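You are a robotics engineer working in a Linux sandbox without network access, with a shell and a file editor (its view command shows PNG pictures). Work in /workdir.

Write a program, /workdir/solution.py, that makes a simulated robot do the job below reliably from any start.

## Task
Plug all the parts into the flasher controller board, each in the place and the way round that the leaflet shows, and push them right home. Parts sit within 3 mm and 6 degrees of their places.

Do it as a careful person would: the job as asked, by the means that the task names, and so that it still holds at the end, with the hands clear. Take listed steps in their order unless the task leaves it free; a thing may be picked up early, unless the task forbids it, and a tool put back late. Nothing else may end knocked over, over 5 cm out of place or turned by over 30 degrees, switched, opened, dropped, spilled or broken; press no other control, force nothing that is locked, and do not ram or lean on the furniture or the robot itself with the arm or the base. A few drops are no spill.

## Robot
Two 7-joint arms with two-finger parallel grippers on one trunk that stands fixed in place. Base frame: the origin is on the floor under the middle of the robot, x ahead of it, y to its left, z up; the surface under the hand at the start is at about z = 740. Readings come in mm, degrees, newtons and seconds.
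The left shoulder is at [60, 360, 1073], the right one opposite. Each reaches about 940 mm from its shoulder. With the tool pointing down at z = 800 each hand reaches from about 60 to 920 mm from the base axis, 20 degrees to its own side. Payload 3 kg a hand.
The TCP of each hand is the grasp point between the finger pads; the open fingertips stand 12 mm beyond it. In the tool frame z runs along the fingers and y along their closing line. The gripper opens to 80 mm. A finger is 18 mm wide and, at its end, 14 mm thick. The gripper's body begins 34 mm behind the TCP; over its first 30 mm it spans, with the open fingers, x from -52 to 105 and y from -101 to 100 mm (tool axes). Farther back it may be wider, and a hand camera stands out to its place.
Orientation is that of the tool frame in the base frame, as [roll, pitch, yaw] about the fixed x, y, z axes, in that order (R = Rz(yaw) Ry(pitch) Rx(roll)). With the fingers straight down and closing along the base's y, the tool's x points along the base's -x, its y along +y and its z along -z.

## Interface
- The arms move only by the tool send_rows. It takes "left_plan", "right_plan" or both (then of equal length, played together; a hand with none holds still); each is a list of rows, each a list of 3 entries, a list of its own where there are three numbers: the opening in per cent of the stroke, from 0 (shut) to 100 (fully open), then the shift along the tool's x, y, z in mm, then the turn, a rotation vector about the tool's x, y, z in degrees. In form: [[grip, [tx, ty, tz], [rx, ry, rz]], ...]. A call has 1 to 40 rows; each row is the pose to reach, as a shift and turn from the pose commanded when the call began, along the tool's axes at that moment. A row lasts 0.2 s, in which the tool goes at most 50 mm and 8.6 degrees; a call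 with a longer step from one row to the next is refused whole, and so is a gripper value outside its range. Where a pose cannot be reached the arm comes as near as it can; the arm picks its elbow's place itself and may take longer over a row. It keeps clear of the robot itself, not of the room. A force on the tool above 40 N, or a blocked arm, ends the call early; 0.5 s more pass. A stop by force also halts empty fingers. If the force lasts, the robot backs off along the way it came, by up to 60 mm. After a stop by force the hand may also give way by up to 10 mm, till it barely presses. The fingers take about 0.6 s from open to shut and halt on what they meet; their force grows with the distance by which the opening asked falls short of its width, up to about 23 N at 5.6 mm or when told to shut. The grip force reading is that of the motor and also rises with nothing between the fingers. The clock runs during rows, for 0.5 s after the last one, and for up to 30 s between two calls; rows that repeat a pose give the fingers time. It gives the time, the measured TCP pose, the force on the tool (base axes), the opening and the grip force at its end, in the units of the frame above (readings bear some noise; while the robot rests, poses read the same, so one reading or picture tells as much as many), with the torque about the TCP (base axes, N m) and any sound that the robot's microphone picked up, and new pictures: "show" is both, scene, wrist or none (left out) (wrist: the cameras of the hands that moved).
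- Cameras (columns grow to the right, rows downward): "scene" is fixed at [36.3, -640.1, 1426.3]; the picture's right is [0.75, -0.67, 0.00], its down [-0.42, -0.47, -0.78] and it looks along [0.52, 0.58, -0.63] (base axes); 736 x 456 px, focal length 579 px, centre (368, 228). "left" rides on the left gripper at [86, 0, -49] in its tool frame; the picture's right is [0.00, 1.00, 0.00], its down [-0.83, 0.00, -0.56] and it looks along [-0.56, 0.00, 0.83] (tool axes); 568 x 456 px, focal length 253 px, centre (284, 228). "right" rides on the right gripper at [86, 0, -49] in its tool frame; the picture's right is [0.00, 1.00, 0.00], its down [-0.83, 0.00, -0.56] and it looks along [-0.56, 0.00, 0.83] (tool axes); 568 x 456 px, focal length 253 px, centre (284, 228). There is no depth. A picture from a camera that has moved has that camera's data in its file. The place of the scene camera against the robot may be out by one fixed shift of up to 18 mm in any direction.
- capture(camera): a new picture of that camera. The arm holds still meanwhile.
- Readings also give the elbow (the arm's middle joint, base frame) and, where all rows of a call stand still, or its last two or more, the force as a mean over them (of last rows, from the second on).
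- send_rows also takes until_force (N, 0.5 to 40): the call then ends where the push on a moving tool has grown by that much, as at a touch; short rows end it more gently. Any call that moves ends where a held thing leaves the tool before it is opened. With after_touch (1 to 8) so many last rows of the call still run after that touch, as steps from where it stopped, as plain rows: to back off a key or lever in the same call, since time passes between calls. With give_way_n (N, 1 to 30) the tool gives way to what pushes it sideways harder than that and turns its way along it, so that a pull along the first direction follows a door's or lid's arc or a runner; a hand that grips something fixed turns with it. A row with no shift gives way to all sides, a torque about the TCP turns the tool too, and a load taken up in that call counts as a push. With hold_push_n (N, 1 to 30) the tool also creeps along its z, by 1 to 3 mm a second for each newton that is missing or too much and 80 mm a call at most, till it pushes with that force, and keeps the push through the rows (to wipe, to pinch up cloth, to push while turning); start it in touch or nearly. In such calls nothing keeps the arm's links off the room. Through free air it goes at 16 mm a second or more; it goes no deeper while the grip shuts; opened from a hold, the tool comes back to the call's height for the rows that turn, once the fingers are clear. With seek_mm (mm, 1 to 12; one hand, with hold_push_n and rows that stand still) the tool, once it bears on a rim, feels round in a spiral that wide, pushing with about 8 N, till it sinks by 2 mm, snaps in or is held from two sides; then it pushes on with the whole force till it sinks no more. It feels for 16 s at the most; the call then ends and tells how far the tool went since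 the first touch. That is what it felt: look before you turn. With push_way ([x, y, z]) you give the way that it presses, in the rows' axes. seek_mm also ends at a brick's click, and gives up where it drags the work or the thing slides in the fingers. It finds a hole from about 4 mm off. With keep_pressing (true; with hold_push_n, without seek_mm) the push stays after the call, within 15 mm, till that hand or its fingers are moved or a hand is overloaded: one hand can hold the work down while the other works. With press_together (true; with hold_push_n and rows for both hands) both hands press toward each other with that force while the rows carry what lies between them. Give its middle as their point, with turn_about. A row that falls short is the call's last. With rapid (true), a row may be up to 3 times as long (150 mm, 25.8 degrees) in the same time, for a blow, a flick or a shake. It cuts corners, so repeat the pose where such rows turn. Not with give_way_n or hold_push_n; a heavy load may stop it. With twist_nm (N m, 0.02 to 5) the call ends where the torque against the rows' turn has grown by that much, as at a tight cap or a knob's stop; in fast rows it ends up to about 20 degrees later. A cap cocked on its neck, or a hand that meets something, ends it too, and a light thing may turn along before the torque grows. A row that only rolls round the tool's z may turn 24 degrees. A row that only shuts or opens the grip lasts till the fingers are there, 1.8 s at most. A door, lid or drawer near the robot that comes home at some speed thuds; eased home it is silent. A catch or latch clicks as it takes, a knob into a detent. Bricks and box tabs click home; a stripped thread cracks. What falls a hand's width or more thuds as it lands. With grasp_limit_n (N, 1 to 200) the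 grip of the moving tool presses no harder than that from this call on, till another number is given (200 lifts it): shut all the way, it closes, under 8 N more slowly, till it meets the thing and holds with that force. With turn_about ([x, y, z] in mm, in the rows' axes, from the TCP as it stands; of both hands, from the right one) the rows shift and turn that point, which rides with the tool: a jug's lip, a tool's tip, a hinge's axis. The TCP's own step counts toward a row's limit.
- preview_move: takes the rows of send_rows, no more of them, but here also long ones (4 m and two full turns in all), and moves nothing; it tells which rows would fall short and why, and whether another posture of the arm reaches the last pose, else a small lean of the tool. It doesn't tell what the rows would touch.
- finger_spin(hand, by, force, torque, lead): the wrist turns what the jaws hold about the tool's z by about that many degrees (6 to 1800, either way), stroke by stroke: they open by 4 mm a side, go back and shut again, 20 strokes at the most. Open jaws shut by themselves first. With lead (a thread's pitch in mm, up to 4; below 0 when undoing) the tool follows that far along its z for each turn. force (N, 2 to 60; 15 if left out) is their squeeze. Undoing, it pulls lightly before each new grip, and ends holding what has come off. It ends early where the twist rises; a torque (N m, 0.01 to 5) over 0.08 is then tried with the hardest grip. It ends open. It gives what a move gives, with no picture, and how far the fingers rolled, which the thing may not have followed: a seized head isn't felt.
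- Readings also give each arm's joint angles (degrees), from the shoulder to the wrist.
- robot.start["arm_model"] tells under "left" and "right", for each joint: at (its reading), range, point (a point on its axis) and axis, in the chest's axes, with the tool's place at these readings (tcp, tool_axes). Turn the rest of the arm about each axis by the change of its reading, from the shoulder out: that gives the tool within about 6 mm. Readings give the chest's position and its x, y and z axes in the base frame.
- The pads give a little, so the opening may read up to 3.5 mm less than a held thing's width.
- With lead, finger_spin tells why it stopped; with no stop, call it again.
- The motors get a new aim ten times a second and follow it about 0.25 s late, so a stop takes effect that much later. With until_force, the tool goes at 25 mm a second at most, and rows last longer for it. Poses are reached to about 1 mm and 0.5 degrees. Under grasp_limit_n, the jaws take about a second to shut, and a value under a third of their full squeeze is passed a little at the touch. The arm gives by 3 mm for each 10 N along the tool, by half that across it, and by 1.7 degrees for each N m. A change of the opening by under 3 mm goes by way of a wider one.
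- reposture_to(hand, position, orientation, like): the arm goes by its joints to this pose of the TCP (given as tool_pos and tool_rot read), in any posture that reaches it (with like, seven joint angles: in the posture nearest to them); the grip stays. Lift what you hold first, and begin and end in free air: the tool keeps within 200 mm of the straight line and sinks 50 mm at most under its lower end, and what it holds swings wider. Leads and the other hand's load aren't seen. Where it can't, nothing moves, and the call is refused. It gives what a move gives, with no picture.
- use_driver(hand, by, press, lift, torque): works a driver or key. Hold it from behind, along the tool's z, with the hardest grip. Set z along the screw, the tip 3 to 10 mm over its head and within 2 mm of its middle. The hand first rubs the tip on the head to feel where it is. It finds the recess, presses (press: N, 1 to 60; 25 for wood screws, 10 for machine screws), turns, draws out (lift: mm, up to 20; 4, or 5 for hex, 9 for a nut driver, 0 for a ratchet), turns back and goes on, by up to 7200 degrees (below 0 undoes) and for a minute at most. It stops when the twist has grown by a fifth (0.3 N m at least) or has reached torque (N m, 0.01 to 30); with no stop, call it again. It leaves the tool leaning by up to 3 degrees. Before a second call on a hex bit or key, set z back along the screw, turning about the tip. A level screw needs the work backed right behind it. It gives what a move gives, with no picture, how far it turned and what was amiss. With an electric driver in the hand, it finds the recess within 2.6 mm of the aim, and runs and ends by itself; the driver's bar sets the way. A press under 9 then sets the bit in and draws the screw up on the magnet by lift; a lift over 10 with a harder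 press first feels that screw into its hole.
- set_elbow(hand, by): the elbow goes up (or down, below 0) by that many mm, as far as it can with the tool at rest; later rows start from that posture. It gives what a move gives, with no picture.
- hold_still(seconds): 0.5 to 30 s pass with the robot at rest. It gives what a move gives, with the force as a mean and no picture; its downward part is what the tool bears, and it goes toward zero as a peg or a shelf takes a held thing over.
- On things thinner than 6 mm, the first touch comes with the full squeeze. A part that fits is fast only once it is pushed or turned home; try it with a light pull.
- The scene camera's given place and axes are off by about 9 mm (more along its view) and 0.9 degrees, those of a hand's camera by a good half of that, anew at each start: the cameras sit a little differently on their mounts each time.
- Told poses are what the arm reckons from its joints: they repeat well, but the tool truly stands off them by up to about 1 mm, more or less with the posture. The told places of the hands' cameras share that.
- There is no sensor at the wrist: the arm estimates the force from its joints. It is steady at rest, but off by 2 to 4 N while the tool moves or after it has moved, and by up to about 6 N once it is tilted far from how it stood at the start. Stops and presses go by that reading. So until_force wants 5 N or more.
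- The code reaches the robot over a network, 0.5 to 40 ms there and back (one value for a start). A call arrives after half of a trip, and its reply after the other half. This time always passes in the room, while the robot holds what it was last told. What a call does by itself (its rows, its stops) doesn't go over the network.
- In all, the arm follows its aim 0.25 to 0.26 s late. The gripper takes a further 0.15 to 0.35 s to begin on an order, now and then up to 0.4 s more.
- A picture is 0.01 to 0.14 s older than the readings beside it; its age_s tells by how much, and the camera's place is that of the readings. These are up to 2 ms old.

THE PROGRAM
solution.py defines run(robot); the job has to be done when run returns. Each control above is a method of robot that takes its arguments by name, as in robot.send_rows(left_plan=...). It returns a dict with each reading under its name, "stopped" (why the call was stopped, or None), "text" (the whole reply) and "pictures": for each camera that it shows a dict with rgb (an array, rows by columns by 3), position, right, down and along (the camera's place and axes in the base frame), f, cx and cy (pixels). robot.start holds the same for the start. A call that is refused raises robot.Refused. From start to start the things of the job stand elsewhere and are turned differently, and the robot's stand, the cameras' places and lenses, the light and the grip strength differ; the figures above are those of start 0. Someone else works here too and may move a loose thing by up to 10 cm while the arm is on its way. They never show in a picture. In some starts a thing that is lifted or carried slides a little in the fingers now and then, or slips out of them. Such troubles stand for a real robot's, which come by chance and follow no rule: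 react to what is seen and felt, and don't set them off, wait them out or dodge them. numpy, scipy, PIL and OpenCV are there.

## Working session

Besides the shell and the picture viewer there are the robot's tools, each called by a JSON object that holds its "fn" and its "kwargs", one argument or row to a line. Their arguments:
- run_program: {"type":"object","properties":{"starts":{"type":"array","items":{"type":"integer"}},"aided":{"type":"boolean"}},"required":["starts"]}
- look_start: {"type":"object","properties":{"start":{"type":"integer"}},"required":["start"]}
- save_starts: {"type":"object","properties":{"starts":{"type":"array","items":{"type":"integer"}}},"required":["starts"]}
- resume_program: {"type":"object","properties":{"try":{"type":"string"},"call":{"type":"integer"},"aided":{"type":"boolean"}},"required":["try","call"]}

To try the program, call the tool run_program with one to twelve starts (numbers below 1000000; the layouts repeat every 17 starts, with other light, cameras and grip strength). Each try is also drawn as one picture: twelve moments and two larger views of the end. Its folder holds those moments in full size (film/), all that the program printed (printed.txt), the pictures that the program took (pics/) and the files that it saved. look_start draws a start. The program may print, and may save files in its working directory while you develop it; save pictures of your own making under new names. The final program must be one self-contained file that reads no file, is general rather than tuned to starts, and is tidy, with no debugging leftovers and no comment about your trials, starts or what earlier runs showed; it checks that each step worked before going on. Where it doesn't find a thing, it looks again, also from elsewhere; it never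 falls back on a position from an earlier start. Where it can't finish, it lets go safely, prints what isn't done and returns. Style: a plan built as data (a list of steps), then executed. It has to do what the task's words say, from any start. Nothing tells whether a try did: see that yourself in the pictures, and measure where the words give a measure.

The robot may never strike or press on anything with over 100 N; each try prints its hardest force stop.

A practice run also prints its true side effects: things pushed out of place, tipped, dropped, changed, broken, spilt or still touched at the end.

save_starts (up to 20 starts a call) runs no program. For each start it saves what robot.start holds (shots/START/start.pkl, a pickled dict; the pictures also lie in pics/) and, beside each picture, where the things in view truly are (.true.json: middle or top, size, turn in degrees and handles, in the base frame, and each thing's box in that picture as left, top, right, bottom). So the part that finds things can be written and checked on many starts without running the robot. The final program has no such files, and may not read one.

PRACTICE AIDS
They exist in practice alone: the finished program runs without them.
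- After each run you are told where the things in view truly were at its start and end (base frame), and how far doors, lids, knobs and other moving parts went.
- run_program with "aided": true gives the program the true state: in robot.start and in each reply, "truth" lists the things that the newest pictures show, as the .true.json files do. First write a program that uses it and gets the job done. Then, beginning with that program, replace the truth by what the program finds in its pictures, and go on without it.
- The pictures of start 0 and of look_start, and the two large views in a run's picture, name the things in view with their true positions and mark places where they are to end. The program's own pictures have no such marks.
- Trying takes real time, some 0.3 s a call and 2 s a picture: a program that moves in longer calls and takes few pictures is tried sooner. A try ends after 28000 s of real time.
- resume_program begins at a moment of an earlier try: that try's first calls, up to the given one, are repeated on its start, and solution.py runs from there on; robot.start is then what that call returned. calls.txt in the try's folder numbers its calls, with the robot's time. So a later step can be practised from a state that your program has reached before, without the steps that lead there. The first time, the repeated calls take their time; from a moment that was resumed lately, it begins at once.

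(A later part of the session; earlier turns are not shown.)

```bash
cd /workdir; cat src/i_look.py; cat src/f_parts.py
```

```text
# ----------------------------------------------------------------------------------------------
# Looking over the bench
# ----------------------------------------------------------------------------------------------

# A camera's places about a point on the bench, for the left arm: ahead, to the left, height, yaw and tilt.
TOUR = ((-110, 290, 280, 0, 34), (0, 290, 270, 0, 12), (0, 140, 270, 0, 12), (-110, 130, 280, 0, 34),
        (-110, -10, 240, 0, 25), (-60, 110, 200, -60, 10))
CLOSE_VIEWS = ((-30, 0, 200, 0, 25), (-95, 25, 155, -15, 0), (-15, 80, 165, -80, 8),
               (-140, -20, 160, 10, -8), (-120, 80, 150, -35, -10), (-200, 30, 170, -10, -15))
# The hand's poses for seeing under a buzzer, the best first: tilt, height, and how far back it stays.
PEEKS = ((-30, 28, 0), (-30, 28, 40), (-20, 20, 40), (-10, 15, 80), (-30, 42, 20))
PEEK_OPENING = 50
WORK_AREA = (420, 270)
SURE = 0.5


class NoWay(Trouble):
    """An arm can't get to a pose."""


class Impasse(Trouble):
    """A step can't go on without a new survey."""


def camera_at(position, yaw, tilt):
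    """The tool's pose that puts its camera at a place."""
    return shift(position - apply(tool_pose((0, 0, 0), yaw, tilt), CAMERA_PLACE)) @ tool_pose((0, 0, 0), yaw, tilt)


def loosened(part, sigmas):
    """The thing as a guess, with deviations along the base's axes about its middle."""
    if getattr(part, "kind", None) in (KNOB, BUZZER) and part.upright:
        sigmas = (*sigmas[:5], 0.01)
    return replace(part, doubt=doubt_of(part.pose, sigmas, shift(part.centre)))


class Workplace:
    """The two arms, of which one works while the other is parked, and what they have seen.

    leads: places where a part that is missing is likeliest to be.
    """

    def __init__(self, robot, needed):
        reading = dict(robot.start)
        self.arms = [Arm(robot, name, reading) for name in ("left", "right")]
        self.needed, self.scene, self.leads = needed, None, []

    def withdraw(self, arm):
        """Takes a hand up to its ready pose; while there is no course to it, up and back a little at a time."""
        for _ in range(6):
            if self.scene and arm.tool[2, 3] < READY_HEIGHT - 10:
                course = Course.from_here(arm, self.scene).away(arm.fingers)
                if course:
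                    arm.move(course.path[1:])
                else:
                    arm.send(glide(arm.tool, shift(-15, 0, 35) @ arm.tool, step=15))

    def park(self, *arms):
        for arm in arms:
            if distance(arm.tool, arm.parking) > 20:
                self.withdraw(arm)
                arm.reposture(arm.parking, PARKED_JOINTS)

    def switch_to(self, arm):
        self.park(self.arms[self.arms[0] is arm])

    def set_out(self, course):
        """Brings an arm into the posture in which a course begins; by way of the parking pose if need be."""
        arm = course.arm
        self.switch_to(arm)
        self.withdraw(arm)
        try:
            arm.reposture(course.path[0], course.first[0])
        except Trouble:
            self.park(arm)
            arm.reposture(course.path[0], course.first[0])

    def go(self, arm, goal, dip=0.0, left_out=None):
        """Takes a hand to a pose through free air, in another posture if need be."""
        self.switch_to(arm)
        course = Course.from_here(arm, self.scene, left_out).to(goal, arm.fingers, dip)
        if not course:
            course = Course.afresh(arm, self.scene, goal, left_out).to(goal, arm.fingers, dip)
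            if not course:
                raise NoWay(f"the {arm.name} arm has no way there")
            self.set_out(course)
        arm.move(course.path[1:])

    def go_over(self, arm, tool, left_out=None):
        self.go(arm, hover_over(tool), HOVER, left_out)

    def views_about(self, arm, point, views):
        """Pictures of a point, as they are asked for, from those of the camera's places that the hand can get to."""
        arm.opening, foot = FULL_OPENING, np.r_[point[:2], self.scene.level]
        for ahead, aside, height, yaw, tilt in views:
            with contextlib.suppress(NoWay):
                self.go(arm, camera_at(foot + (ahead, aside * arm.side, height), yaw * arm.side, tilt))
                yield arm.picture()

    def views_of(self, arm, point):
        """Pictures of a point under a hand, as they are asked for: from where it is, then from either side."""
        yaw, tilt = tool_yaw(arm.tool), np.clip(tool_tilt(arm.tool), -30, 10)
        yield arm.picture()
        for swing in (40, -40):
            course = Course.from_here(arm, self.scene).to(tool_pose(point + 70 * Z, yaw + swing, tilt), arm.fingers)
            if course:
                arm.move(course.path[1:])
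                yield arm.picture()

    def best_visit(self, rated_tools, fingers, arms):
        """The best arm and pose among rated poses, with room and reach taken into account; or None."""
        obstacles = self.scene.obstacles()
        roomy = [(rating + comfort(tool, fingers, obstacles, self.scene.level), tool) for rating, tool in rated_tools]
        options = sorted(((rating - awkwardness(arm, tool), arm, tool) for rating, tool in roomy for arm in arms
                          if rating > -np.inf and arm.reaches(tool)), key=lambda option: -option[0])
        return next(((arm, tool) for _, arm, tool in options[:40]
                     if Course.afresh(arm, self.scene, tool).over(tool, fingers)), None)

    def first_look(self):
        """Finds the board from high up, and gives the pictures."""
        for ahead, aside, height, tilt in ((520, 260, 1200, 25), (400, 200, 1150, 10), (560, 200, 1150, 34)):
            pictures = []
            for arm in self.arms:
                tool = camera_at((ahead, aside * arm.side, height), 0, tilt)
                self.withdraw(arm)
                arm.reposture(tool, arm.postures_at(tool)[0])
                if arm.opening < FULL_OPENING:
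                    arm.grip(FULL_OPENING)
                pictures.append(arm.picture())
            board = next(filter(None, map(find_board, pictures)), None)
            if board:
                self.scene = Scene(board, self.scene.placed if self.scene else {})
                for picture in pictures:
                    picture.camera.tint = tint_of(picture, board)
                    picture.develop()
                self.scene.fittings = find_fittings(pictures, board, self.scene.bench)
                return pictures
        raise Trouble("the board is nowhere to be seen")

    def survey(self):
        """Calibrates the cameras and finds what is on the bench."""
        pictures = self.first_look()
        for arm in self.arms:
            pictures += self.views_about(arm, self.scene.board.pose[:3, 3], TOUR)
        yaws = bearing(self.scene.board.pose[:3, 0]) + np.arange(-4, 5, 2)
        sightings = [(picture, inverse(picture.pose) @ board.pose, board.doubt) for picture in pictures
                     if self.scene.board_shows_in(picture) for board in [find_board(picture, yaws)] if board]
        if len(sightings) < 3:
            raise Trouble("the board shows in too few pictures")
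        calibrate(sightings)
        for arm in self.arms:
            centre_on_pads(arm.camera, pictures)
        self.scene = Scene(Thing(BOARD, calibrate(sightings)), self.scene.placed)
        self.take_stock(pictures)
        self.search()

    def take_stock(self, pictures):
        scene = self.scene
        scene.fittings = find_fittings(pictures, scene.board, scene.bench)
        self.leads = self.look_for_missing(pictures)
        solid = [thing for thing in scene.things(scene.bench) if thing.model is not TAPE]
        scene.clutter, scene.free = map_clutter(pictures, scene.bench, solid)

    def in_work_area(self, place):
        return np.all(np.abs(apply(inverse(self.scene.board.pose), place)[:2]) < WORK_AREA)

    def note(self, part, instead_of=None):
        """Enters a part in the scene."""
        scene = self.scene
        scene.loose = [other for other in scene.loose if other is not instead_of] + [part]
        scene.clutter = scene.clutter.only(scene.clutter.distances(part.centre)[0] > part.model.radius + CELL)
        return part

    def forget(self, part):
        self.scene.loose = [other for other in self.scene.loose if other is not part]

    def missing(self):
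        """The kinds of which fewer parts are known than needed."""
        known = [*self.scene.placed.values(), *(part.kind for part in self.scene.loose)]
        return [kind for kind in KINDS if known.count(kind) < self.needed.count(kind)]

    def look_for_missing(self, pictures, aim=None):
        """Enters the missing parts that the pictures show, and gives the places where they leave doubt."""
        doubts = []
        for part in find_parts(self.missing(), pictures, self.scene.things(), self.in_work_area):
            glimpsed = aim is not None and math.dist(part.centre[:2], aim[:2]) > 50
            if part.merit <= SURE + 0.25 * glimpsed:
                doubts.append(part.centre)
            elif part.kind in self.missing():
                self.note(part)
        return doubts

    def search(self):
        """Looks for the missing parts from close by: at the leads, on the holders, then all over."""
        places = [*self.leads, *(thing.centre for thing in self.scene.fittings if thing.model is HOLDER)]
        grid = apply(self.scene.board.pose, list(itertools.product((-330, -110, 110, 330), (-170, 0, 160), [0])))
        places += sorted(grid, key=lambda place: np.linalg.norm(place - [*places, grid[0]][0]))
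        visited, self.leads = [], []
        while places and self.missing() and len(visited) < 30:
            aim = places.pop(0)
            if all(math.dist(aim[:2], other[:2]) > 30 for other in visited):
                visited.append(aim)
                views = self.views_about(self.arms[int(aim[1] < 0)], aim, CLOSE_VIEWS)
                places[:0] = self.look_for_missing(list(itertools.islice(views, 3)), aim)

    def look_at(self, arm, part):
        """Checks that a part under a hand lies where it should, and gives it as seen from there."""
        pictures, others = [], self.scene.things(part)
        for picture in self.views_of(arm, part.centre):
            pictures.append(picture)
            seen = fitted(loosened(part, (2.5, 2.5, 0.5, 1, 1, 4)), pictures, others)
            if not 0.3 < seen.merit < 0.62:
                break
        else:
            rivals = find_parts([part.kind], pictures, others, lambda place: math.dist(place, part.centre) < 25)
            seen = next((rival for rival in rivals if rival.merit > max(seen.merit, SURE) + 0.1), seen)
        if seen.merit < SURE - 0.05:
            self.forget(part)
            self.leads.append(part.centre)
            raise Trouble("it isn't where it was")
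        if len(pictures) > 1:
            self.go(arm, pictures[0].tool, HOVER)
        seen.blades_seen &= np.linalg.norm(seen.centre - part.centre) < 3.5
        return self.note(seen, instead_of=part)

    def registered(self, picture, others):
        """The picture with its hand's pose corrected by where it shows the board."""
        board, around = self.scene.board, [*self.scene.things(self.scene.board), *others]
        found = fit(loosened(board, (2, 2, 2, 0.3, 0.3, 0.5)), [picture], around, (7, 4, 2, 1.5))
        if edge_support(found, [picture], around) < 0.2:
            raise Impasse("the board isn't where it was")
        return picture.taken_from(board.pose @ inverse(found.pose) @ picture.tool)

    def peeks(self, buzzer, taken, yaw):
        """Rated poses with a clear sight of a buzzer's blades, new in direction and best at a slant to that yaw."""
        others, foot = self.scene.things(buzzer), np.r_[buzzer.centre[:2], buzzer.foot]
        for (rank, (tilt, height, back)), way in itertools.product(enumerate(PEEKS), range(0, 360, 15)):
            tool = shift(foot + height * Z) @ turn(Z, way) @ tool_pose((-back, 0, 0), 0, tilt)
            sight = foot + 2 * Z - apply(tool, CAMERA_PLACE)
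            clear = cast(others, apply(tool, CAMERA_PLACE), unit(sight)[None])[0][0] > np.linalg.norm(sight)
            if clear and all(abs(wrap(way - tool_yaw(other))) > 20 for other in taken):
                slant = abs(abs(wrap(2 * (way - yaw))) / 2 - 30) if taken else 0
                yield -0.7 * rank - slant / 20 - (abs(wrap(way - tool_yaw(taken[-1]))) / 150 if taken else 0), tool

    def find_blades(self, buzzer):
        """Looks under a standing buzzer from several sides, and gives it with its yaw if that shows."""
        evidence, taken, margin = np.zeros(len(BLADE_YAWS)), [], 0.0
        while len(taken) < 5 and (len(taken) < 2 or margin < 0.3):
            peeks = self.peeks(buzzer, taken, BLADE_YAWS[evidence.argmax()])
            found = self.best_visit(peeks, finger_boxes(PEEK_OPENING), self.arms)
            if not found:
                break
            arm, tool = found
            arm.opening = PEEK_OPENING
            self.go_over(arm, tool)
            before, buzzer = buzzer, self.look_at(arm, buzzer)
            if np.linalg.norm(buzzer.centre - before.centre) > 5:
                raise Trouble("it has been moved")
            if arm.feel(tool, 8, slowly=0):
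                raise Trouble("the hand met something")
            picture, others = arm.picture(), self.scene.things(buzzer)
            arm.move_to(hover_over(tool))
            seen = fit(loosened(buzzer, (1.5, 1.5, 0.5, 0.5, 0.5, 0)), [picture], others)
            evidence += blade_evidence(seen, picture, others)
            taken.append(tool)
            rivals = np.abs(wrap(2 * (BLADE_YAWS - BLADE_YAWS[evidence.argmax()]))) > 18
            margin = evidence.max() - evidence[rivals].max()
        where = shift(buzzer.pose[:3, 3]) @ turn(Z, BLADE_YAWS[evidence.argmax()])
        sure = margin > (0.12 if len(taken) > 1 else 0.3)
        return self.note(replace(buzzer, pose=where, blades_seen=sure), instead_of=buzzer)


# ----------------------------------------------------------------------------------------------
# Finding parts
# ----------------------------------------------------------------------------------------------

@dataclass(eq=False)
class Part(Thing):
    """merit: how well it explains its pictures. lead: by how much it beats itself turned round.

    blades_seen: whether the yaw of a buzzer, which doesn't show from above, has been found.
    """
    kind: Kind = None
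    merit: float = 0.0
    lead: float = 0.0
    blades_seen: bool = False

    @property
    def upright(self):
        return self.pose[2, 2] > 0.9

    @property
    def foot(self):
        return apply(self.pose, self.model.corners)[:, 2].min()

    def at(self, where, doubt=None):
        return replace(self, pose=where, doubt=self.doubt if doubt is None else doubt)

    def settled_on(self, level):
        return self.at(shift(0, 0, level - self.foot) @ self.pose)


def height_under(things, places):
< truncated lines 306-315 >
    """For each pixel and material, how much better (-1 to 1) it explains the pixel than the other things do.

    Also gives how far each pixel's ray is free; that is 0 where the picture shows nothing.
    """
    depth, expected, _ = cast([*others, *picture.hand], picture.eye, picture.rays(pixels))
    likely = likelihoods(sample(picture.features, pixels))
    likely[:, MATERIAL["black"]] += 0.5 * likely[:, MATERIAL["grey"]]
    usual = likely[np.arange(len(pixels)), expected]
    usual += np.where(expected == MATERIAL["bench"], 0.3 * likely[:, MATERIAL["shadow"]], 0)
    floor = likely[:, MATERIAL["unknown"], None]
    hidden = (expected == MATERIAL["unknown"]) | ~picture.inside(pixels)
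    return (likely - usual[:, None]) / (likely + usual[:, None] + floor), np.where(hidden, 0, depth)


def window_about(picture, point, radius, cells):
    steps = np.linspace(-1, 1, cells) * radius * picture.scale(point) * picture.obliquity(point)
    return picture.project(point) + np.stack(np.meshgrid(steps, steps), -1)


def agreement(part, pictures, others):
    """How well (up to 1) the part explains its pixels, less for its colour spilling over its outline."""
    score, area, body = 0.0, 60.0, MATERIAL[part.kind.colour]
    for picture in pictures:
        pixels = window_about(picture, part.centre, part.model.radius + 5, 44).reshape(-1, 2)
        gain, free = gains(picture, pixels, others)
        depth, material, _ = cast([part], picture.eye, picture.rays(pixels))
        shown, covered = depth < free + 1, np.uint8(material >= 0).reshape(44, 44)
        rim = (cv2.dilate(covered, np.ones((9, 9))) > cv2.dilate(covered, np.ones((3, 3)))).ravel() & (free > 0)
        score += np.maximum(gain[shown, material[shown]], gain[shown, body]).sum() - gain[rim, body].clip(0).sum()
        area += shown.sum()
    return score / area


def marks_shown(part, pictures, others):
    """The evidence, up to 1 a picture and mark, for or against screws, stripe or chip being where they should."""
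    evidence, body = 0.0, MATERIAL[part.kind.colour]
    for picture in pictures:
        window = window_about(picture, part.centre, part.model.radius, 64)
        pixels, seen = window.reshape(-1, 2), picture.inside(window.reshape(-1, 2))
        depth, material, normal = cast([part], picture.eye, picture.rays(pixels))
        seen &= depth < cast([*others, *picture.hand], picture.eye, picture.rays(pixels))[0]
        seen &= cv2.erode(np.uint8(seen).reshape(64, 64), np.ones((3, 3))).ravel() > 0
        features = sample(picture.features, pixels)
        for number in set(material[seen]) - {body, MATERIAL["brass"]}:
            marked = seen & (material == number)
            plain = seen & (material == body) & (normal @ unit(normal[marked].mean(0)) > 0.7)
            if plain.sum() > 10:
                way = -1.2 * Z if number == MATERIAL["black"] else CLASS_MEANS[number] - CLASS_MEANS[body]
                strength = (features[marked].mean(0) - np.median(features[plain], axis=0)) @ way / (way @ way)
                area = marked.sum() * np.sum((window[0, 1] - window[0, 0]) ** 2)
                evidence += min(area / 40, 1) * np.clip(strength / 0.12 - 1, -1, 1)
    return evidence


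def resting_poses(kind, rest, picture, pixel, others):
    """The poses in which a part could rest like that with its middle on a pixel's ray, each with its doubt."""
    level, around = others[0].pose[2, 3], np.array([(0, 0, 0), (7, 0, 0), (-7, 0, 0), (0, 7, 0), (0, -7, 0)])
    rise, result = apply(rest, kind.model.centre)[2], []
    span = 360 // max(len(kind.turns), 2) if abs(rest[2, 2]) > 0.99 else 360
    supports = (0, 1), (PLATE_HEIGHT, 1), (HOLDER_HEIGHT, 1), (BOARD_HEIGHT, 1), (BOARD_HEIGHT + 11, 4)
    for support, tolerance in supports:
        for sunk in {0, rest[2, 3] * (rest[2, 2] > 0.99 and support in (HOLDER_HEIGHT, BOARD_HEIGHT + 11))}:
            place = picture.on_level(pixel, level + support - sunk + rise) - rise * Z
            if np.abs(height_under(others, place + around) - level - support).min() < tolerance:
                height, lean = (4, 12) if support > 20 else (0.3, 4) if sunk else (0.1, 0.5)
                doubt = 4, 4, height, lean, lean, 12
                result += [(shift(place) @ turn(Z, yaw) @ rest, doubt) for yaw in range(0, span, 15)]
    return result


def likely_poses(kind, picture, pixel, others):
    """For each way of resting, the two poses that best explain the picture about a pixel, as parts."""
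    cells, slack, chosen = 26, 8, []
    middle = picture.on_level(pixel, others[0].pose[2, 3] + 15)
    wide = window_about(picture, middle, 1.1 * kind.model.radius * (cells + 2 * slack) / cells, cells + 2 * slack)
    gain, free = gains(picture, wide.reshape(-1, 2), others)
    gain = np.where(free > np.linalg.norm(middle - picture.eye) - 45, gain[:, MATERIAL[kind.colour]] + 0.2, 0)
    shifted = np.lib.stride_tricks.sliding_window_view(gain.reshape(wide.shape[:2]), (cells, cells))
    rays = picture.rays(wide[slack:-slack, slack:-slack].reshape(-1, 2))
    for rest in kind.rests:
        poses = resting_poses(kind, rest, picture, pixel, others)
        if not poses:
            continue
        backs = np.array([inverse(where) for where, _ in poses])
        eyes = np.repeat(backs[:, :3, :3] @ picture.eye + backs[:, :3, 3], len(rays), axis=0)
        met = kind.model.cast(eyes, (rays @ backs[:, :3, :3].transpose(0, 2, 1)).reshape(-1, 3))[1]
        drawn = kind.model.materials[met].reshape(len(poses), -1) == MATERIAL[kind.colour]
        scores, first = drawn @ shifted.reshape(-1, cells * cells).T, len(chosen)
        for number in np.argsort(-scores.max(1)):
            where, sigmas = poses[number]
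            if len(chosen) < first + 2 and all(np.linalg.norm(step_between(where, part.pose)[3:]) > 35
                                               or abs(where[2, 3] - part.pose[2, 3]) > 4 for part in chosen[first:]):
                row, column = divmod(scores[number].argmax(), 2 * slack + 1)
                centre = apply(where, kind.model.centre)
                moved = picture.on_level(pixel + wide[row, column] - wide[slack, slack], centre[2])
                where = shift(moved - centre) @ where
                chosen.append(Part(kind.model, where, doubt_of(where, sigmas, shift(moved)), kind))
    return chosen


def best_views(part, pictures, others, count=3):
    """The pictures that show a part unhidden and largest."""
    rated, corners = [], apply(part.pose, part.model.corners)
    points = part.centre + np.array([(0, 0, 4), (9, 0, 4), (-9, 0, 4), (0, 9, 4), (0, -9, 4)])
    for picture in pictures:
        pixels, seen = seen_at(picture, points)
        if seen.sum() >= 3:
            seen &= cast(others, picture.eye, picture.rays(pixels))[0] > np.linalg.norm(part.centre - picture.eye) - 15
            area = cv2.contourArea(cv2.convexHull(np.float32(picture.project(corners))))
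            rated.append((seen.mean() ** 2 * area / picture.obliquity(part.centre) ** 2, picture))
    return [picture for rating, picture in sorted(rated, key=lambda pair: -pair[0])[:count] if rating > 30]


def oddness(part):
    """What counts against a way of resting that is seldom found: on its head, or on a narrow side."""
    return 0.08 if part.pose[2, 2] < -0.7 else 0.04 if abs(part.pose[2, 0]) > 0.7 > part.pose[2, 2] else 0.0


def rated(part, pictures, others):
    """The part with its merit; turned half round if its marks and outline speak for that."""
    half_turn = turn(Z, 180)
    rivals = [part]
    if len(part.kind.turns) == 1:
        rivals.append(part.at(part.pose @ half_turn, adjoint(half_turn) @ part.doubt @ adjoint(half_turn).T))
    marks = np.array([marks_shown(rival, pictures, others) for rival in rivals])
    outline = np.array([edge_support(rival, pictures, others) for rival in rivals])
    support = marks + 4 * outline
    support[0] += min(part.lead, 1)
    best = np.argmax(support)
    merit = 0.5 * agreement(rivals[best], pictures, others) + 0.75 * outline[best] - oddness(part) + part.kind.faint
    return replace(rivals[best], merit=merit + 0.12 * np.clip(marks[best] / len(pictures), -1, 1), lead=np.ptp(support))


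def fitted(guess, pictures, others):
    """The part fitted to pictures and rated."""
    reach = np.clip(3 * max(picture.scale(guess.centre) for picture in pictures), 3, 7)
    return rated(fit(guess, pictures, others, (reach, 0.6 * reach, 2, 1.5)), pictures, others)


def patches(picture, colour, others):
    """Part-sized patches of a colour that the other things don't account for: worth, pixel and place."""
    pixels = np.stack(np.meshgrid(*(np.arange(0.5, side, 2) for side in picture.size)), -1)
    number, marked = MATERIAL[colour], np.zeros(pixels.shape[:2], np.uint8)
    possible = picture.coarse_shares[..., [number] + [MATERIAL["grey"]] * (colour == "black")].sum(-1) > 0.15
    gain, free = gains(picture, pixels[possible], others)
    marked[possible] = (gain[:, number] > 0.5) & (free > 0) & (free < 600)
    marked = cv2.morphologyEx(cv2.morphologyEx(marked, cv2.MORPH_OPEN, np.ones((2, 2)), anchor=(0, 0)),
                              cv2.MORPH_CLOSE, np.ones((3, 3)))
    _, _, stats, middles = cv2.connectedComponentsWithStats(marked)
    result = []
    for (*_, width, height, area), middle in zip(stats[1:], 2 * middles[1:] + 2.5):
        place = picture.on_level(middle, others[0].pose[2, 3] + 15)
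        to_mm = 2 / picture.scale(place)
        if 50 < area * to_mm ** 2 < 3500 and max(width, height) * to_mm < 110:
            result.append((area / picture.obliquity(place) ** 5, middle, place))
    return result


def leanings(part):
    """Guesses of how a part may lean on something instead of resting level."""
    level_axes = [unit(axis * (1, 1, 0)) for axis in part.pose[:3, :3].T if abs(axis[2]) < 0.6]
    for axis, angle in itertools.product(level_axes, (-25, 25)):
        where = shift(part.centre) @ turn(axis, angle) @ shift(-part.centre) @ part.pose
        yield part.at(where, doubt_of(where, (4, 4, 4, 12, 12, 12), shift(part.centre)))


def refined(guesses, pictures, others):
    """The likeliest of some guesses, fitted to the pictures but with their first doubt; the best first."""
    viewed = [(guess, best_views(guess, pictures, others)) for guess in guesses]
    ranked = sorted(((agreement(guess, views, others) - 2 * oddness(guess), guess, views)
                     for guess, views in viewed if views), key=lambda row: -row[0])
    rivals = [(fitted(guess, views, others), guess) for rating, guess, views in ranked[:5]
              if rating > max(ranked[0][0] - 0.35, 0.05)]
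    parts = [replace(part, doubt=axes @ guess.doubt @ axes.T, lead=0.0) for part, guess in rivals
             for axes in [adjoint(inverse(part.pose) @ guess.pose)] if part.merit > 0.3]
    return sorted(parts, key=lambda part: -part.merit)


def best_part(guesses, pictures, others):
    """The guess that fits the pictures best, or None. Beside other things it may also lean."""
    rivals = refined(guesses, pictures, others)
    if not rivals:
        return None
    best = rivals[0]
    if best.merit < 0.8 and min(best.boxes.gap(thing.boxes) for thing in others[1:]) < 4:
        leaning = [part for rival in rivals[:3] for part in refined(leanings(rival), pictures, others)]
        best = max([best] + [replace(part, merit=part.merit - 0.04) for part in leaning], key=lambda part: part.merit)
    return fitted(best, best_views(best, pictures, others, 4) or pictures[:1], others)


def find_parts(kinds, pictures, others, wanted):
    """Parts of these kinds, best first, at places that wanted(place) accepts; others[0] is the bench."""
    found = []
    for colour in dict.fromkeys(kind.colour for kind in kinds):
        known, tried = others + [part for part in found if part.merit > 0.55], []
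        leads = [(picture, *patch) for picture in pictures for patch in patches(picture, colour, known)]
        for picture, _, pixel, place in sorted(leads, key=lambda lead: -lead[1]):
            sure = [part for part in found if part.merit > (0.7 if math.dist(place, part.centre) < 25 else 0.55)]
            explained = any(np.linalg.norm(np.cross(part.centre - picture.eye, picture.rays(pixel)))
                            < 0.8 * part.model.radius for part in sure if part.kind.colour == colour)
            tries = 5 if any(np.linalg.norm(place - part.centre) < 20 for part in found) else 2
            if explained or not wanted(place) or sum(np.linalg.norm(place - old) < 15 for old in tried) >= tries:
                continue
            tried.append(place)
            best = best_part([guess for kind in KINDS if kind.colour == colour
                              for guess in likely_poses(kind, picture, pixel, others + sure)], pictures, others + sure)
            if best and best.merit > 0.35:
                same = [part for part in found if np.linalg.norm(part.centre - best.centre) < 15]
                if all(part.merit < best.merit for part in same):
                    found = [part for part in found if part not in same] + [best]
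    return sorted((part for part in found if part.kind in kinds), key=lambda part: -part.merit)


BLADE_YAWS = np.arange(0, 180, 2.0)


def blade_evidence(buzzer, picture, others):
    """For each of the yaws, how well its blades account for the upright edges seen under a standing buzzer."""
    foot = buzzer.pose[:3, 3] - 4 * Z
    steps = np.arange(-10, 10.1, 0.2) * picture.scale(foot)
    pixels = picture.project(foot) + np.stack(np.meshgrid(steps, steps[10:-10:2]), -1)
    rays, blur = picture.rays(pixels.reshape(-1, 2)), 0.8 / (steps[1] - steps[0])
    free = cast([*others, *picture.hand], picture.eye, rays)[0] > np.linalg.norm(foot - picture.eye) - 9
    free &= ~np.isin(cast([buzzer], picture.eye, rays)[1], [MATERIAL["white"], MATERIAL["black"]])
    free = cv2.erode(np.uint8(free).reshape(pixels.shape[:2]), np.ones((5, 7))) > 0
    image = cv2.GaussianBlur(np.log(sample(picture.colours, pixels) + 8), (0, 0), blur / 2)
    slopes = np.array([np.gradient(np.roll(image, by, axis=1), axis=1)[free] for by in range(-2, 3)])
    evidence = np.zeros(len(BLADE_YAWS))
    for number, yaw in enumerate(BLADE_YAWS if free.sum() > 300 else []):
        back = inverse(shift(buzzer.pose[:3, 3]) @ turn(Z, yaw))
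        _, met, normal = buzzer.model.cast(apply(back, picture.eye), rays @ back[:3, :3].T)
        faces = [np.float32((met == solid) & (np.abs(normal[:, 0]) > least)).reshape(free.shape)
                 for solid in (2, 3) for least in (-1, 0.7)]
        faces = np.array([np.gradient(cv2.GaussianBlur(face, (0, 0), blur, sigmaY=blur / 2), axis=1)[free]
                          for face in faces])
        shares = faces @ slopes
        explained = np.sum(shares * np.linalg.solve(faces @ faces.T + np.diag([0.01, 0.05] * 2), shares), axis=(1, 2))
        evidence[number] = -np.log(1 - explained.max() / np.sum(slopes[2] ** 2) * 0.9)
    return evidence
```

```bash
cd /workdir; cat src/c_kit.py; cat src/e_scene.py; cat dev/q.py dev/vt.py dev/build.sh
```

```text
# ----------------------------------------------------------------------------------------------
# The kit. A part's origin is where it bears on its socket; at home its axes are the board's:
# x to the right, y to the back, z up.
# ----------------------------------------------------------------------------------------------

def plug_model(poles, material):
    width, places = 5.08 * poles + 1.2, 5.08 * (np.arange(poles) - (poles - 1) / 2)
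    half = width / 2 - 1.35
    stub = [(side * (x - cut), y - math.copysign(cut, y), z) for side in (-1, 1)
            for x, y in ((half, 3.3), (half, -1.1), (half - 2.2, -3.3)) for z, cut in ((0, 0), (-7.3, 0), (-8, 0.5))]
    screw = drum([1.8], (0, 0.3), "metal", 10).at(turn(X, 90))
    return Model([block(width, 14, (0, 15), material, 0.4), Solid(stub, material)]
                 + [screw.at(shift(x, -7, 9.2)) for x in places]
                 + [mark(about(x, 3.3), (0, 4.4), 15.1, "black") for x in places])


def relay_model():
    return Model([block(23, 15.5, (0, 26), "black", 0.6), mark(about(-8.25, 4), 13.2, 26.1, "white")]
                 + [blade(6.4, 11, "brass").at(shift(x, 0, 0) @ turn(Z, 90)) for x in (-7.5, -1.4)]
                 + [blade(4.8, 11, "brass").at(shift(6.5, y, 0)) for y in (-4.2, 4.2)])


def card_model():
    return Model([block(40, 1.6, (0, 31.3), "navy"), block(27.6, 1.6, (-8.5, 0), "brass"),
                  block((-12, 8), (-3.9, -0.8), (15.5, 23.5), "black"),
                  block((12, 16.2), (-4, -0.8), (7, 20.5), "metal", 1.0)])


def fuse_model(material):
    return Model([block(18.4, 3.8, (0, 10.5), material, 0.2), block(19, 4.8, (10.5, 12.4), material, 0.3)]
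                 + [blade(5.3, 6.9, "metal").at(shift(x, 0, 0)) for x in (-4.6, 4.6)])


def buzzer_model():
    return Model([drum((11.5, 11.5, 10.4), (0, 14.9, 16), "white", 32), drum([2], (16, 16.1), "black", 12)]
                 + [blade(3.2, 8, "metal").at(shift(x, 0, 0) @ turn(Z, 90)) for x in (-6, 6)])


def knob_model():
    return Model([drum([10.9], (0, 2.3), "black"), drum((9.3, 8.3, 7.5), (2.3, 17.2, 18), "black"),
                  drum([6.75], (18, 18.1), "white")])


RELAY_SOCKET = [block(26.3, 19.3, (-12.5, 0), "grey"), mark(about(-16.1, 2.9), 16.4, -12.5, "white")]
COLUMNS = (-90, -48, -6)

# Each socket: where its part's origin belongs on the board, and its solids about that point.
SOCKETS = {
    "12 V IN": ((88, 44, 9.9), [block(24.7, 12.7, (-9.9, 0), "orange")]),
    "TIMER": ((62, 4, 10.9), [block(40.4, 9.5, (-10.9, 0), "cream")]),
    "BUZZER": ((40, -38, 9.4), [block(23.1, 12.1, (-9.4, 0), "black")]),
    "RATE": ((92, -38, 7.7), [block(13.8, 13.8, (-7.7, 0), "teal"), drum([3], (0, 9), "metal", 12)]),
    **{f"LAMP {k}": ((x, 44, 9.9), [block(19.5, 12.7, (-9.9, 0), "green")]) for k, x in enumerate(COLUMNS, 1)},
    **{f"RELAY {k}": ((x, 2, 12.5), RELAY_SOCKET) for k, x in enumerate(COLUMNS, 1)},
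    **{f"FUSE {k}": ((x, -40, 9.9), [block(23.1, 9.1, (-9.9, 0), "black")]) for k, x in enumerate(COLUMNS, 1)},
}

BOARD_HEIGHT, PLATE_HEIGHT, HOLDER_HEIGHT = 26.6, 6.3, 17.0
BOARD = Model([block(230, 130, (-1.6, 0), "laminate"),
               block(251.3, 159.6, (-BOARD_HEIGHT, PLATE_HEIGHT - BOARD_HEIGHT), "metal", 1.0),
               block((-124, -112.5), 124, (-20.3, 1.9), "black"),
               block((112.5, 124), 124, (-20.3, 1.9), "black")]
              + [solid.at(shift(place)) for place, solids in SOCKETS.values() for solid in solids], 2.0)
LEAFLET = Model([Solid([(x, y, z) for x in (-210, 210) for y, z in ((0, 0), (193, 0), (145, 265))], "white")], 10.0)
LEAFLET.boxes = Boxes.spanning((-212, 212, 0, 120, 0, 305)).at(turn(X, -28.7))
TAPE = Model([mark(13, 1600, 0.05, "tape")], 20.0)
HOLDER = Model([block(96, 136, (3, HOLDER_HEIGHT), "pink"), block(100, 140, (0, 3), "black")], 3.0)
BENCH = Model([block(4000, 4000, (-30, 0), "bench")], 500.0)


@dataclass(eq=False)
class Hold:
    """A box on a part that the fingers can pinch along the y of its frame.

    thin: how much of it may pass under a finger, as blades do.
    """
    frame: np.ndarray
    size: np.ndarray
    thin: float = 0.0


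def holds(yaws, x, y, z):
    """The holds that close across a box at these yaws; a quarter turn swaps its sides."""
    box = block(x, y, z, "unknown")
    size = box.high - box.low
    return [Hold(shift(box.centre) @ turn(Z, yaw), size[[1, 0, 2]] if yaw == 90 and len(yaws) < 3 else size)
            for yaw in yaws]


@dataclass(eq=False)
class Kind:
    """A kind of part.

    turns: the yaws that leave it the same. ups: its axes that may point up at rest.
    depth: how far it goes into its socket. stands: whether it can be stood on the bench.
    faint: how much merit it is allowed for showing little of itself in a picture.
    """
    name: str
    model: Model
    colour: str
    turns: tuple
    ups: tuple
    holds: list
    depth: float
    stands: bool = True
    faint: float = 0.0

    def __post_init__(self):
        size = np.ptp(self.model.corners, axis=0)
        self.lengthwise = Hold(shift(self.model.centre) @ turn(X, 90), size[[0, 2, 1]], self.depth)
        self.rests = [self.resting(up) for up in self.ups]

    def resting(self, up):
        """The part's pose on a floor at the origin, with that axis of its own pointing up."""
        up = unit(np.array(up, float))
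        tipped = turn(unit(np.cross(up, Z)) if abs(up[2]) < 0.999 else X, angle_between(up, Z))
        foot = [*apply(tipped, self.model.centre)[:2], apply(tipped, self.model.corners)[:, 2].min()]
        return shift(-np.array(foot)) @ tipped


ROUND, ALL_ROUND = tuple(range(0, 360, 30)), range(0, 180, 15)
ANY_FACE = (Z, -Y, Y, X, -X, -Z)
ORANGE_PLUG, GREEN_PLUG = (
    Kind(f"{colour} plug", plug_model(poles, colour), colour, (0,), ANY_FACE,
         holds((0, 90), 5.08 * poles + 1.2, 14, (0, 15)), 8) for colour, poles in (("orange", 4), ("green", 3)))
RELAY = Kind("relay", relay_model(), "black", (0,), ANY_FACE, holds((0, 90), 23, 15.5, (0, 26)), 11)
CARD = Kind("timer card", card_model(), "navy", (0,), (Z, -Y, (0, 1, 0.02), -Z),
            holds([0], (-12, 8), (-3.9, 0.8), (15.5, 23.5)) + holds([90], 40, 1.6, (0, 31.3))
            + holds([90], (-12, 16.2), (-3.9, -0.8), (14.5, 21.5)), 8.5, stands=False, faint=0.1)
KNOB = Kind("knob", knob_model(), "black", ROUND, (Z, (0, 1, -0.15), -Z), holds(ALL_ROUND, 10, 18, (3, 17)), 9)
BUZZER = Kind("buzzer", buzzer_model(), "white", (0, 180), (Z, Y, X, -Z), holds(ALL_ROUND, 10, 23, (0, 15)), 8)
RED_FUSE, YELLOW_FUSE, BLUE_FUSE = (
    Kind(f"{colour} fuse", fuse_model(colour), colour, (0, 180), ((0, 1, 0.035), X, -Z),
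         holds((0, 90), 18.8, 4.2, (0, 12.4)), 6.9, stands=False) for colour in ("red", "yellow", "blue"))
KINDS = (ORANGE_PLUG, GREEN_PLUG, RELAY, CARD, KNOB, BUZZER, RED_FUSE, YELLOW_FUSE, BLUE_FUSE)


# ----------------------------------------------------------------------------------------------
# Finding the big things, and calibrating the cameras on the board
# ----------------------------------------------------------------------------------------------

BENCH_ABOUT = 740.0
MAP_STEP = 3.0
MAP_GRID = np.stack(np.meshgrid(np.arange(150, 1150, MAP_STEP), np.arange(-750, 750, MAP_STEP)), -1)


def seen_at(picture, points):
    """The pixels of points, and which of them the picture shows past its own hand."""
    pixels = picture.project(points)
    return pixels, picture.inside(pixels) & (sample(picture.clear, pixels / 4) > 0.99)


def map_of(pictures, materials, height):
    """From above: how surely each place at a height shows these materials (-1 to 1; 0 if unseen)."""
    points = np.dstack([MAP_GRID, np.full(MAP_GRID.shape[:2], height)])
    total, count = np.zeros((2, *MAP_GRID.shape[:2]), np.float32)
    for picture in pictures:
        pixels, seen = seen_at(picture, points)
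        total[seen] += 2 * picture.shares(pixels[seen])[:, [MATERIAL[name] for name in materials]].sum(1) - 1
        count += seen
    return total / np.maximum(count, 1)


def best_place(shown, model, materials, window, yaws):
    """How well (-1 to 1), and where at best, a window about a model's origin matches a map."""
    span = int(math.hypot(*window) / MAP_STEP)
    steps = np.arange(-span, span + 1) * MAP_STEP
    grid = np.stack(np.meshgrid(steps, steps, [1000.0]), -1).reshape(-1, 3)
    met = model.cast(grid, np.tile(-Z, (len(grid), 1)))[1]
    within = np.all(np.abs(grid[:, :2]) <= window, axis=1)
    marked = np.isin(model.materials[met], [MATERIAL[name] for name in materials])
    wanted, unwanted = within & marked, within & ~marked
    pattern = np.float32(wanted / wanted.sum() - unwanted / unwanted.sum()).reshape(len(steps), -1) / 2
    best = (-1.0, None)
    for yaw in yaws:
        kernel = cv2.warpAffine(pattern, cv2.getRotationMatrix2D((span, span), -float(yaw), 1), pattern.shape)
        _, score, _, (column, row) = cv2.minMaxLoc(cv2.filter2D(shown, -1, kernel, borderType=cv2.BORDER_CONSTANT))
        if score > best[0]:
            best = (score, shift(*MAP_GRID[row, column], 0) @ turn(Z, yaw))
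    return best


def find_board(picture, yaws=range(0, 360, 4)):
    """The board as one picture shows it, or None."""
    height, greens = BENCH_ABOUT + BOARD_HEIGHT, ("laminate", "green")
    score, flat = best_place(map_of([picture], greens, height + 4), BOARD, greens, (128, 76), yaws)
    if score < 0.25:
        return None
    start, around = shift(0, 0, height) @ flat, [Thing(BENCH, shift(0, 0, height - 60))]
    guess = Thing(BOARD, start, doubt_of(start, (10, 10, 15, 1, 1, 4)))
    board = fit(guess, [picture], around, (12, 9, 7, 5, 4, 3, 2, 1.5))
    return board if edge_support(board, [picture], around) > 0.25 else None


def tint_of(picture, board):
    """The camera's colour cast, from the bare bench before and behind the board."""
    points = [(x, side * y, -BOARD_HEIGHT) for x in range(-150, 150, 6) for y in range(100, 150, 6)
              for side in (-1, 1)]
    pixels, seen = seen_at(picture, apply(board.pose, points))
    colours = sample(cv2.blur(picture.raw, (5, 5)), pixels[seen]) + 1.0
    return np.median(colours / colours.mean(1, keepdims=True), axis=0).astype(np.float32)


TOOL_DOUBT = np.array([0.4, 0.4, 0.4, 0.06, 0.06, 0.06])


def centre_on_pads(camera, pictures):
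    """Shifts a camera's mount so that the open fingers lie where its pictures show them."""
    riding = [picture.taken_from(np.eye(4)) for picture in pictures if picture.camera is camera]
    for picture in riding:
        picture.hand = []
    guess = Thing(pads(riding[0].opening), np.eye(4), doubt_of(np.eye(4), (3, 3, 3, 0.01, 0.01, 0.01)))
    found = fit(guess, riding, [], (9, 6, 4, 2, 1.5))
    if edge_support(found, riding, []) > 0.25:
        camera.mount = shift(-found.pose[:3, 3]) @ camera.mount
        camera.pad_point = apply(inverse(camera.mount), np.zeros(3))


def calibrate(sightings):
    """Sets the cameras' mounts and offsets so that their sightings of the board agree, and gives the board's pose.

    A sighting is a picture, the board's pose in that camera's axes, and the doubt of that pose.
    """
    cameras = list({picture.camera: None for picture, *_ in sightings})
    mounts, first = [camera.mount for camera in cameras], sightings[0][0].pose @ sightings[0][1]
    scales = [np.linalg.inv(np.linalg.cholesky(4 * doubt + doubt_of(first, TOOL_DOUBT, picture.tool)))
              for picture, _, doubt in sightings]

    def settle(steps):
        for camera, mount, step in zip(cameras, mounts, steps[6:].reshape(-1, 9)):
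            camera.mount, camera.offset = nudged(mount, step[:6]), shift(step[6:])
        return nudged(first, steps[:6])

    def misfit(steps):
        board = settle(steps)
        errors = [scale @ step_between(picture.pose @ local, board)
                  for (picture, local, _), scale in zip(sightings, scales)]
        errors += [step_between(camera.told, camera.mount) / (10, 10, 10, 2, 2, 2) for camera in cameras]
        errors += [camera.offset[:3, 3] / 0.45 for camera in cameras]
        errors += [apply(camera.mount, camera.pad_point) / 0.1 for camera in cameras if camera.pad_point is not None]
        return np.concatenate([*errors, board[2, :2] / 0.0005, [(board[2, 3] - BENCH_ABOUT - BOARD_HEIGHT) / 2]])

    return settle(least_squares(misfit, np.zeros(6 + 9 * len(cameras)), loss="soft_l1", f_scale=2).x)


ON_BENCH = np.array([8, 8, 0.01, 0.01, 0.01, 4])


def find_fittings(pictures, board, bench):
    """The parts holders, the leaflet and the tape, as far as the pictures show them."""
    level, found = bench.pose[2, 3], []
    facing = bearing(board.pose[:3, 0])

    for model, materials, height, window, yaws, count in (
            (HOLDER, ["pink"], HOLDER_HEIGHT, (60, 80), np.arange(0, 180, 4), 2),
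            (LEAFLET, ["white", "cream", "metal"], 0, (240, 30), facing + np.arange(-30, 31, 1.5), 1),
            (TAPE, ["tape", "yellow"], 0, (16, 200), facing + np.arange(-10, 11), 1)):
        shown = map_of(pictures, materials, level + height)
        for _ in range(count):
            score, flat = best_place(shown, model, materials, window, yaws)
            if score > 0.35:
                start = shift(0, 0, level) @ flat
                guess = Thing(model, start, doubt_of(start, ON_BENCH))
                found.append(fit(guess, pictures, [bench, board, *found], (7, 4, 2)))
                shown[np.linalg.norm(MAP_GRID - flat[:2, 3], axis=2) < 85] = -1
    return found


CELL = 8.0
CELLS = np.stack(np.meshgrid(np.arange(150, 1200, CELL), np.arange(-850, 850, CELL)), -1)


def bare_bench(picture):
    """Which of a picture's coarse pixels show the bench, in light or shade, or the tape on it."""
    names = ("bench", "shadow", "tape")
    bare = picture.coarse_shares[..., [MATERIAL[name] for name in names]].sum(-1) > 0.5
    return np.float32(cv2.morphologyEx(np.uint8(bare), cv2.MORPH_CLOSE, np.ones((3, 3))))


def map_clutter(pictures, bench, known):
    """Boxes round whatever else stands on the bench, and the cells where the bench is free.

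    A place is empty if some picture shows the bench, or a known thing, through it.
    """
    level, heights = bench.pose[2, 3], np.array([0, 10, 25, 45, 70, 100, 135, 175])
    points = np.stack([np.dstack([CELLS, np.full(CELLS.shape[:2], level + height)]) for height in heights])
    views, bare, empty = np.zeros((3, *points.shape[:3]))
    for picture in pictures:
        pixels = np.stack(np.meshgrid(*(np.arange(0.5, side, 2) for side in picture.size)), -1)
        covered = cast(known, picture.eye, picture.rays(pixels[::2, ::2].reshape(-1, 2)))[1] >= 0
        covered = cv2.dilate(np.float32(covered).reshape(pixels[::2, ::2].shape[:2]), np.ones((5, 5)))
        pixels, seen = seen_at(picture, points)
        seen &= picture.rays(pixels)[..., 2] < -0.35
        views += seen
        through = seen & (sample(bare_bench(picture), pixels / 2) > 0.9)
        bare += through
        empty += through | (seen & (sample(covered, pixels / 4) > 0.9))
    free, sure = (cv2.morphologyEx(np.uint8(count[0] > 0.5 * views[0]), cv2.MORPH_OPEN, np.ones((5, 5)))
                  for count in (empty, bare))
    _, labels, stats, _ = cv2.connectedComponentsWithStats(free)
    outline = cv2.convexHull(cv2.findNonZero(sure * (labels == 1 + stats[1:, 4].argmax())))
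    on_bench = cv2.erode(cv2.fillConvexPoly(np.zeros_like(free), outline, 1), np.ones((3, 3))) > 0
    layers = np.cumprod((empty == 0) & (views > 0) & on_bench, axis=0).sum(0)
    tops = np.where(layers > 1, np.r_[heights, 220][layers], 0)
    tops = tops[:len(tops) // 2 * 2, :tops.shape[1] // 2 * 2].reshape(len(tops) // 2, 2, -1, 2).max(axis=(1, 3))
    spans = [(*about(x, 2 * CELL), *about(y, 2 * CELL), level, level + tops[row, column])
             for row, column in np.argwhere(tops) for x, y in [CELLS[2 * row, 2 * column] + CELL / 2]]
    return Boxes.spanning(*spans), (free > 0) & on_bench
# helper: replay to a call and hand back the job
from rp import *
import io, contextlib
def cache(run):
    of=sol.find_parts
    def cached(kinds,pictures,others,wanted):
        f=f'tmp/cache_{run}.pkl'; big=len(pictures)>8 and not getattr(cached,'used',0)
        if big: cached.used=1
        if big and os.path.exists(f): return [Part(KIND[n].model,w,d,KIND[n],m,l) for n,w,d,m,l in pickle.load(open(f,'rb'))]
        r=of(kinds,pictures,others,wanted)
        if big: pickle.dump([(p.kind.name,p.pose,p.doubt,p.merit,p.lead) for p in r],open(f,'wb'))
        return r
    sol.find_parts=cached
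    return of
def pic_at(job,R,n):
    h=R.log[n][1]['camera']; arm=job.arms[h=='right']; shot=R.shot(n,h)
    w=R.log[[k for k in range(n) if R.log[k][0]!='capture'][-1]][2][h+'_width']
    return Picture(shot,arm.camera,told_pose(shot)@inverse(arm.camera.told),w)
def upto(run,n,quiet=True,rec=True):
    J={}
    init=sol.Job.__init__
    def spy(s,*a): init(s,*a); J['job']=s
    sol.Job.__init__=spy
    R=Replay(run,n)
    with contextlib.redirect_stdout(io.StringIO() if quiet else sys.stdout):
        try: sol.run(R)
        except Stop: pass
    sol.Job.__init__=init
    return J['job'],R
def joints(run):
    log,_=pickle.load(open(f'runs/{run}/rec.pkl','rb'))
    for n,(nm,kw,r) in enumerate(log):
        if nm=='send_rows':
            h='left' if 'left_plan' in kw else 'right'
            if len(kw[h+'_plan'])>8 and 'until_force' not in kw: print(n,h[0],np.round(r[h+'_tool_pos']),np.round(r[h+'_tool_rot']),np.round(r[h+'_joint angles']))
import sys, os, pickle, time, subprocess
os.environ["OMP_NUM_THREADS"]=os.environ["OPENBLAS_NUM_THREADS"]="1"
os.chdir('/workdir'); subprocess.run(['dev/build.sh']); sys.path[:0]=['tmp','dev']
import sol
from sol import *
from data import *
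np.set_printoptions(suppress=True,precision=2,linewidth=170)
def told(p): return pose(np.array([p['right'],p['down'],p['along']]).T,p['position'])
def ortho(T):
    T=T.copy(); T[:3,:3]=Rotation.from_matrix(T[:3,:3]).as_matrix(); return T
NOM=pose(np.array([[0,1,0],[-math.cos(math.radians(34.2)),0,-math.sin(math.radians(34.2))],[-math.sin(math.radians(34.2)),0,math.cos(math.radians(34.2))]]).T,(86,0,-49))
class Cam:
    def __init__(s,tint=(1,1,1)): s.mount=NOM.copy(); s.told=NOM.copy(); s.pad_point=None; s.tint=np.array(tint,np.float32)
def mkpic(e,cam):
    return Picture(e['pic'],cam,ortho(told(e['pic']))@inverse(NOM),e['state'][e['cam']+'_width'])
def overlay(pic,things,others=(),sc=3,crop=None,found=False,raw=True):
    im=np.ascontiguousarray(pic.raw[...,::-1]) if raw else np.clip(pic.colours[...,::-1],0,255).astype(np.uint8)
    if crop is None: crop=(0,0,*pic.size)
    elif isinstance(crop,(int,float)):
        c=pic.project(things[0].centre).astype(int); crop=(c[0]-crop,c[1]-crop,c[0]+crop,c[1]+crop)
    x0,y0,x1,y1=map(int,crop)
    im=cv2.warpAffine(im,np.float32([[sc,0,(0.5-x0)*sc-0.5],[0,sc,(0.5-y0)*sc-0.5]]),(int((x1-x0)*sc),int((y1-y0)*sc)),flags=cv2.INTER_CUBIC)
    for t in things:
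        e=visible_edges(pic,t,[o for o in list(others)+list(things) if o is not t and not (o.model is t.model and distance(o.pose,t.pose)<8)])
        if not len(e.points): continue
        for p in e.pixels: cv2.circle(im,tuple(np.int32(((p-(x0,y0)+.5)*sc-.5)*8)),6,(255,0,255),-1,cv2.LINE_AA,3)
        if found:
            o,c=find_edges(pic,e,2)
            for p,cc in zip(e.pixels+o[:,None]*e.across,c):
                if cc>.1: cv2.circle(im,tuple(np.int32(((p-(x0,y0)+.5)*sc-.5)*8)),4,(255,255,0),-1,cv2.LINE_AA,3)
    return np.ascontiguousarray(im[::-1,::-1])
def sheet(ims,cols,out='tmp/a.png',labels=None):
    H=max(i.shape[0] for i in ims);W=max(i.shape[1] for i in ims)
    ims=[cv2.copyMakeBorder(i,0,H-i.shape[0],0,W-i.shape[1],0) for i in ims]
    for i,l in zip(ims,labels or []): cv2.putText(i,str(l),(3,13),0,0.45,(0,255,255),1)
    while len(ims)%cols: ims.append(ims[0]*0)
    cv2.imwrite(out,np.vstack([np.hstack(ims[i:i+cols]) for i in range(0,len(ims),cols)]))
TABLE=Thing(BENCH,shift(0,0,740))
SHOW=np.array([c[:3] for c in PALETTE.values()],np.uint8); SHOW[MATERIAL['unknown']]=(255,0,255); SHOW[MATERIAL['metal']]=(0,255,255); SHOW[MATERIAL['grey']]=(90,60,120)
def labels(p):
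    l=likelihoods(p.features).argmax(2); im=SHOW[l][...,::-1].copy(); im[cv2.resize(p.clear,None,fx=4,fy=4)[:456,:568]<.5]//=3
    return np.ascontiguousarray(im[::-1,::-1])
NAME={'orange terminal plug':'orange plug','green terminal plug':'green plug','black knob':'knob'}
def load(k):
    C=pickle.load(open('tmp/cal.pkl','rb'))[k]; L=log(k); cams={}
    for h in('left','right'): cams[h]=Cam(C[0][h][1]); cams[h].mount=C[0][h][0]
    P=[mkpic(e,cams[e['cam']]) for e in L]; board=Thing(BOARD,C[1]); bench=Thing(BENCH,shift(0,0,C[1][2,3]-BOARD_HEIGHT))
    T={}
    for e in L:
        for t in e['truth']: T[(t['name'],tuple(t['centre']))]=dict(t,name=NAME.get(t['name'],t['name']))
    return P,bench,board,list(T.values())
def compare(parts,T):
    names={k.name for k in KINDS}; out=[]; used=set()
    for t in T:
        if t['name'] not in names: continue
        c=[p for p in parts if p.kind.name==t['name'] and np.linalg.norm(p.centre-t['centre'])<12]
        if not c: out.append((t,None,None,None,None)); continue
        p=c[0]; used.add(id(p)); per=360/len(p.kind.turns)
        dy=0 if p.kind in(KNOB,BUZZER) or abs(p.pose[2,0])>.9 else (bearing(p.pose[:3,0])-t['yaw']+per/2)%per-per/2
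        out.append((t,p,p.centre-t['centre'],dy,angle_between(p.pose[:3,2],Z)-t['tilt']))
    return out,[p for p in parts if id(p) not in used]
KIND={k.name:k for k in KINDS}
def from_truth(t):
    k=KIND[NAME.get(t['name'],t['name'])]; out=[]
    for rest in k.rests:
        if abs(angle_between(rest[:3,2],Z)-t['tilt'])>20: continue
        if abs(rest[2,0])>.9: opts=[turn(Z,a)@rest for a in range(0,360,20)]
        else: opts=[turn(Z,t['yaw']-bearing(rest[:3,0])+a)@rest for a in k.turns[:2]]
        if abs(2*apply(rest,k.model.centre)[2]-np.ptp(t['foot_top_z']))>1.6 and 'fuse' not in k.name and t['tilt']>20: continue
        for w in opts:
            c=apply(w,k.model.centre); w=shift(*(np.array(t['centre'])-c)[:2],max(t['foot_top_z'][0],740)+.1)@w
            out.append(Part(k.model,w,doubt_of(w,(2,2,.7,1.5,1.5,3),shift(t['centre'])),k))
    return out
def best_truth(t,P,others):
    c=[]
    for g in from_truth(t):
        V=best_views(g,P,others,8)
        if V: c.append((fitted(g,V,others),V))
    return max(c,key=lambda a:a[0].merit) if c else (None,None)
def closeups():
    P,bench,board,T=load(0); cams={'left':P[0].camera,'right':P[1].camera}
    L4=pickle.load(open('runs/004_start0/log.pkl','rb')); L5=pickle.load(open('runs/005_start0/log.pkl','rb'))
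    return [mkpic(e,cams[e['cam']]) if e['cam']!='scene' else None for e in L4],[mkpic(e,cams[e['cam']]) for e in L5],L5,bench,board,T
#!/bin/bash
cd /workdir && cat src/*.py > tmp/sol.py && if [ "$1" = install ]; then cat tmp/sol.py $2 > solution.py; fi
```

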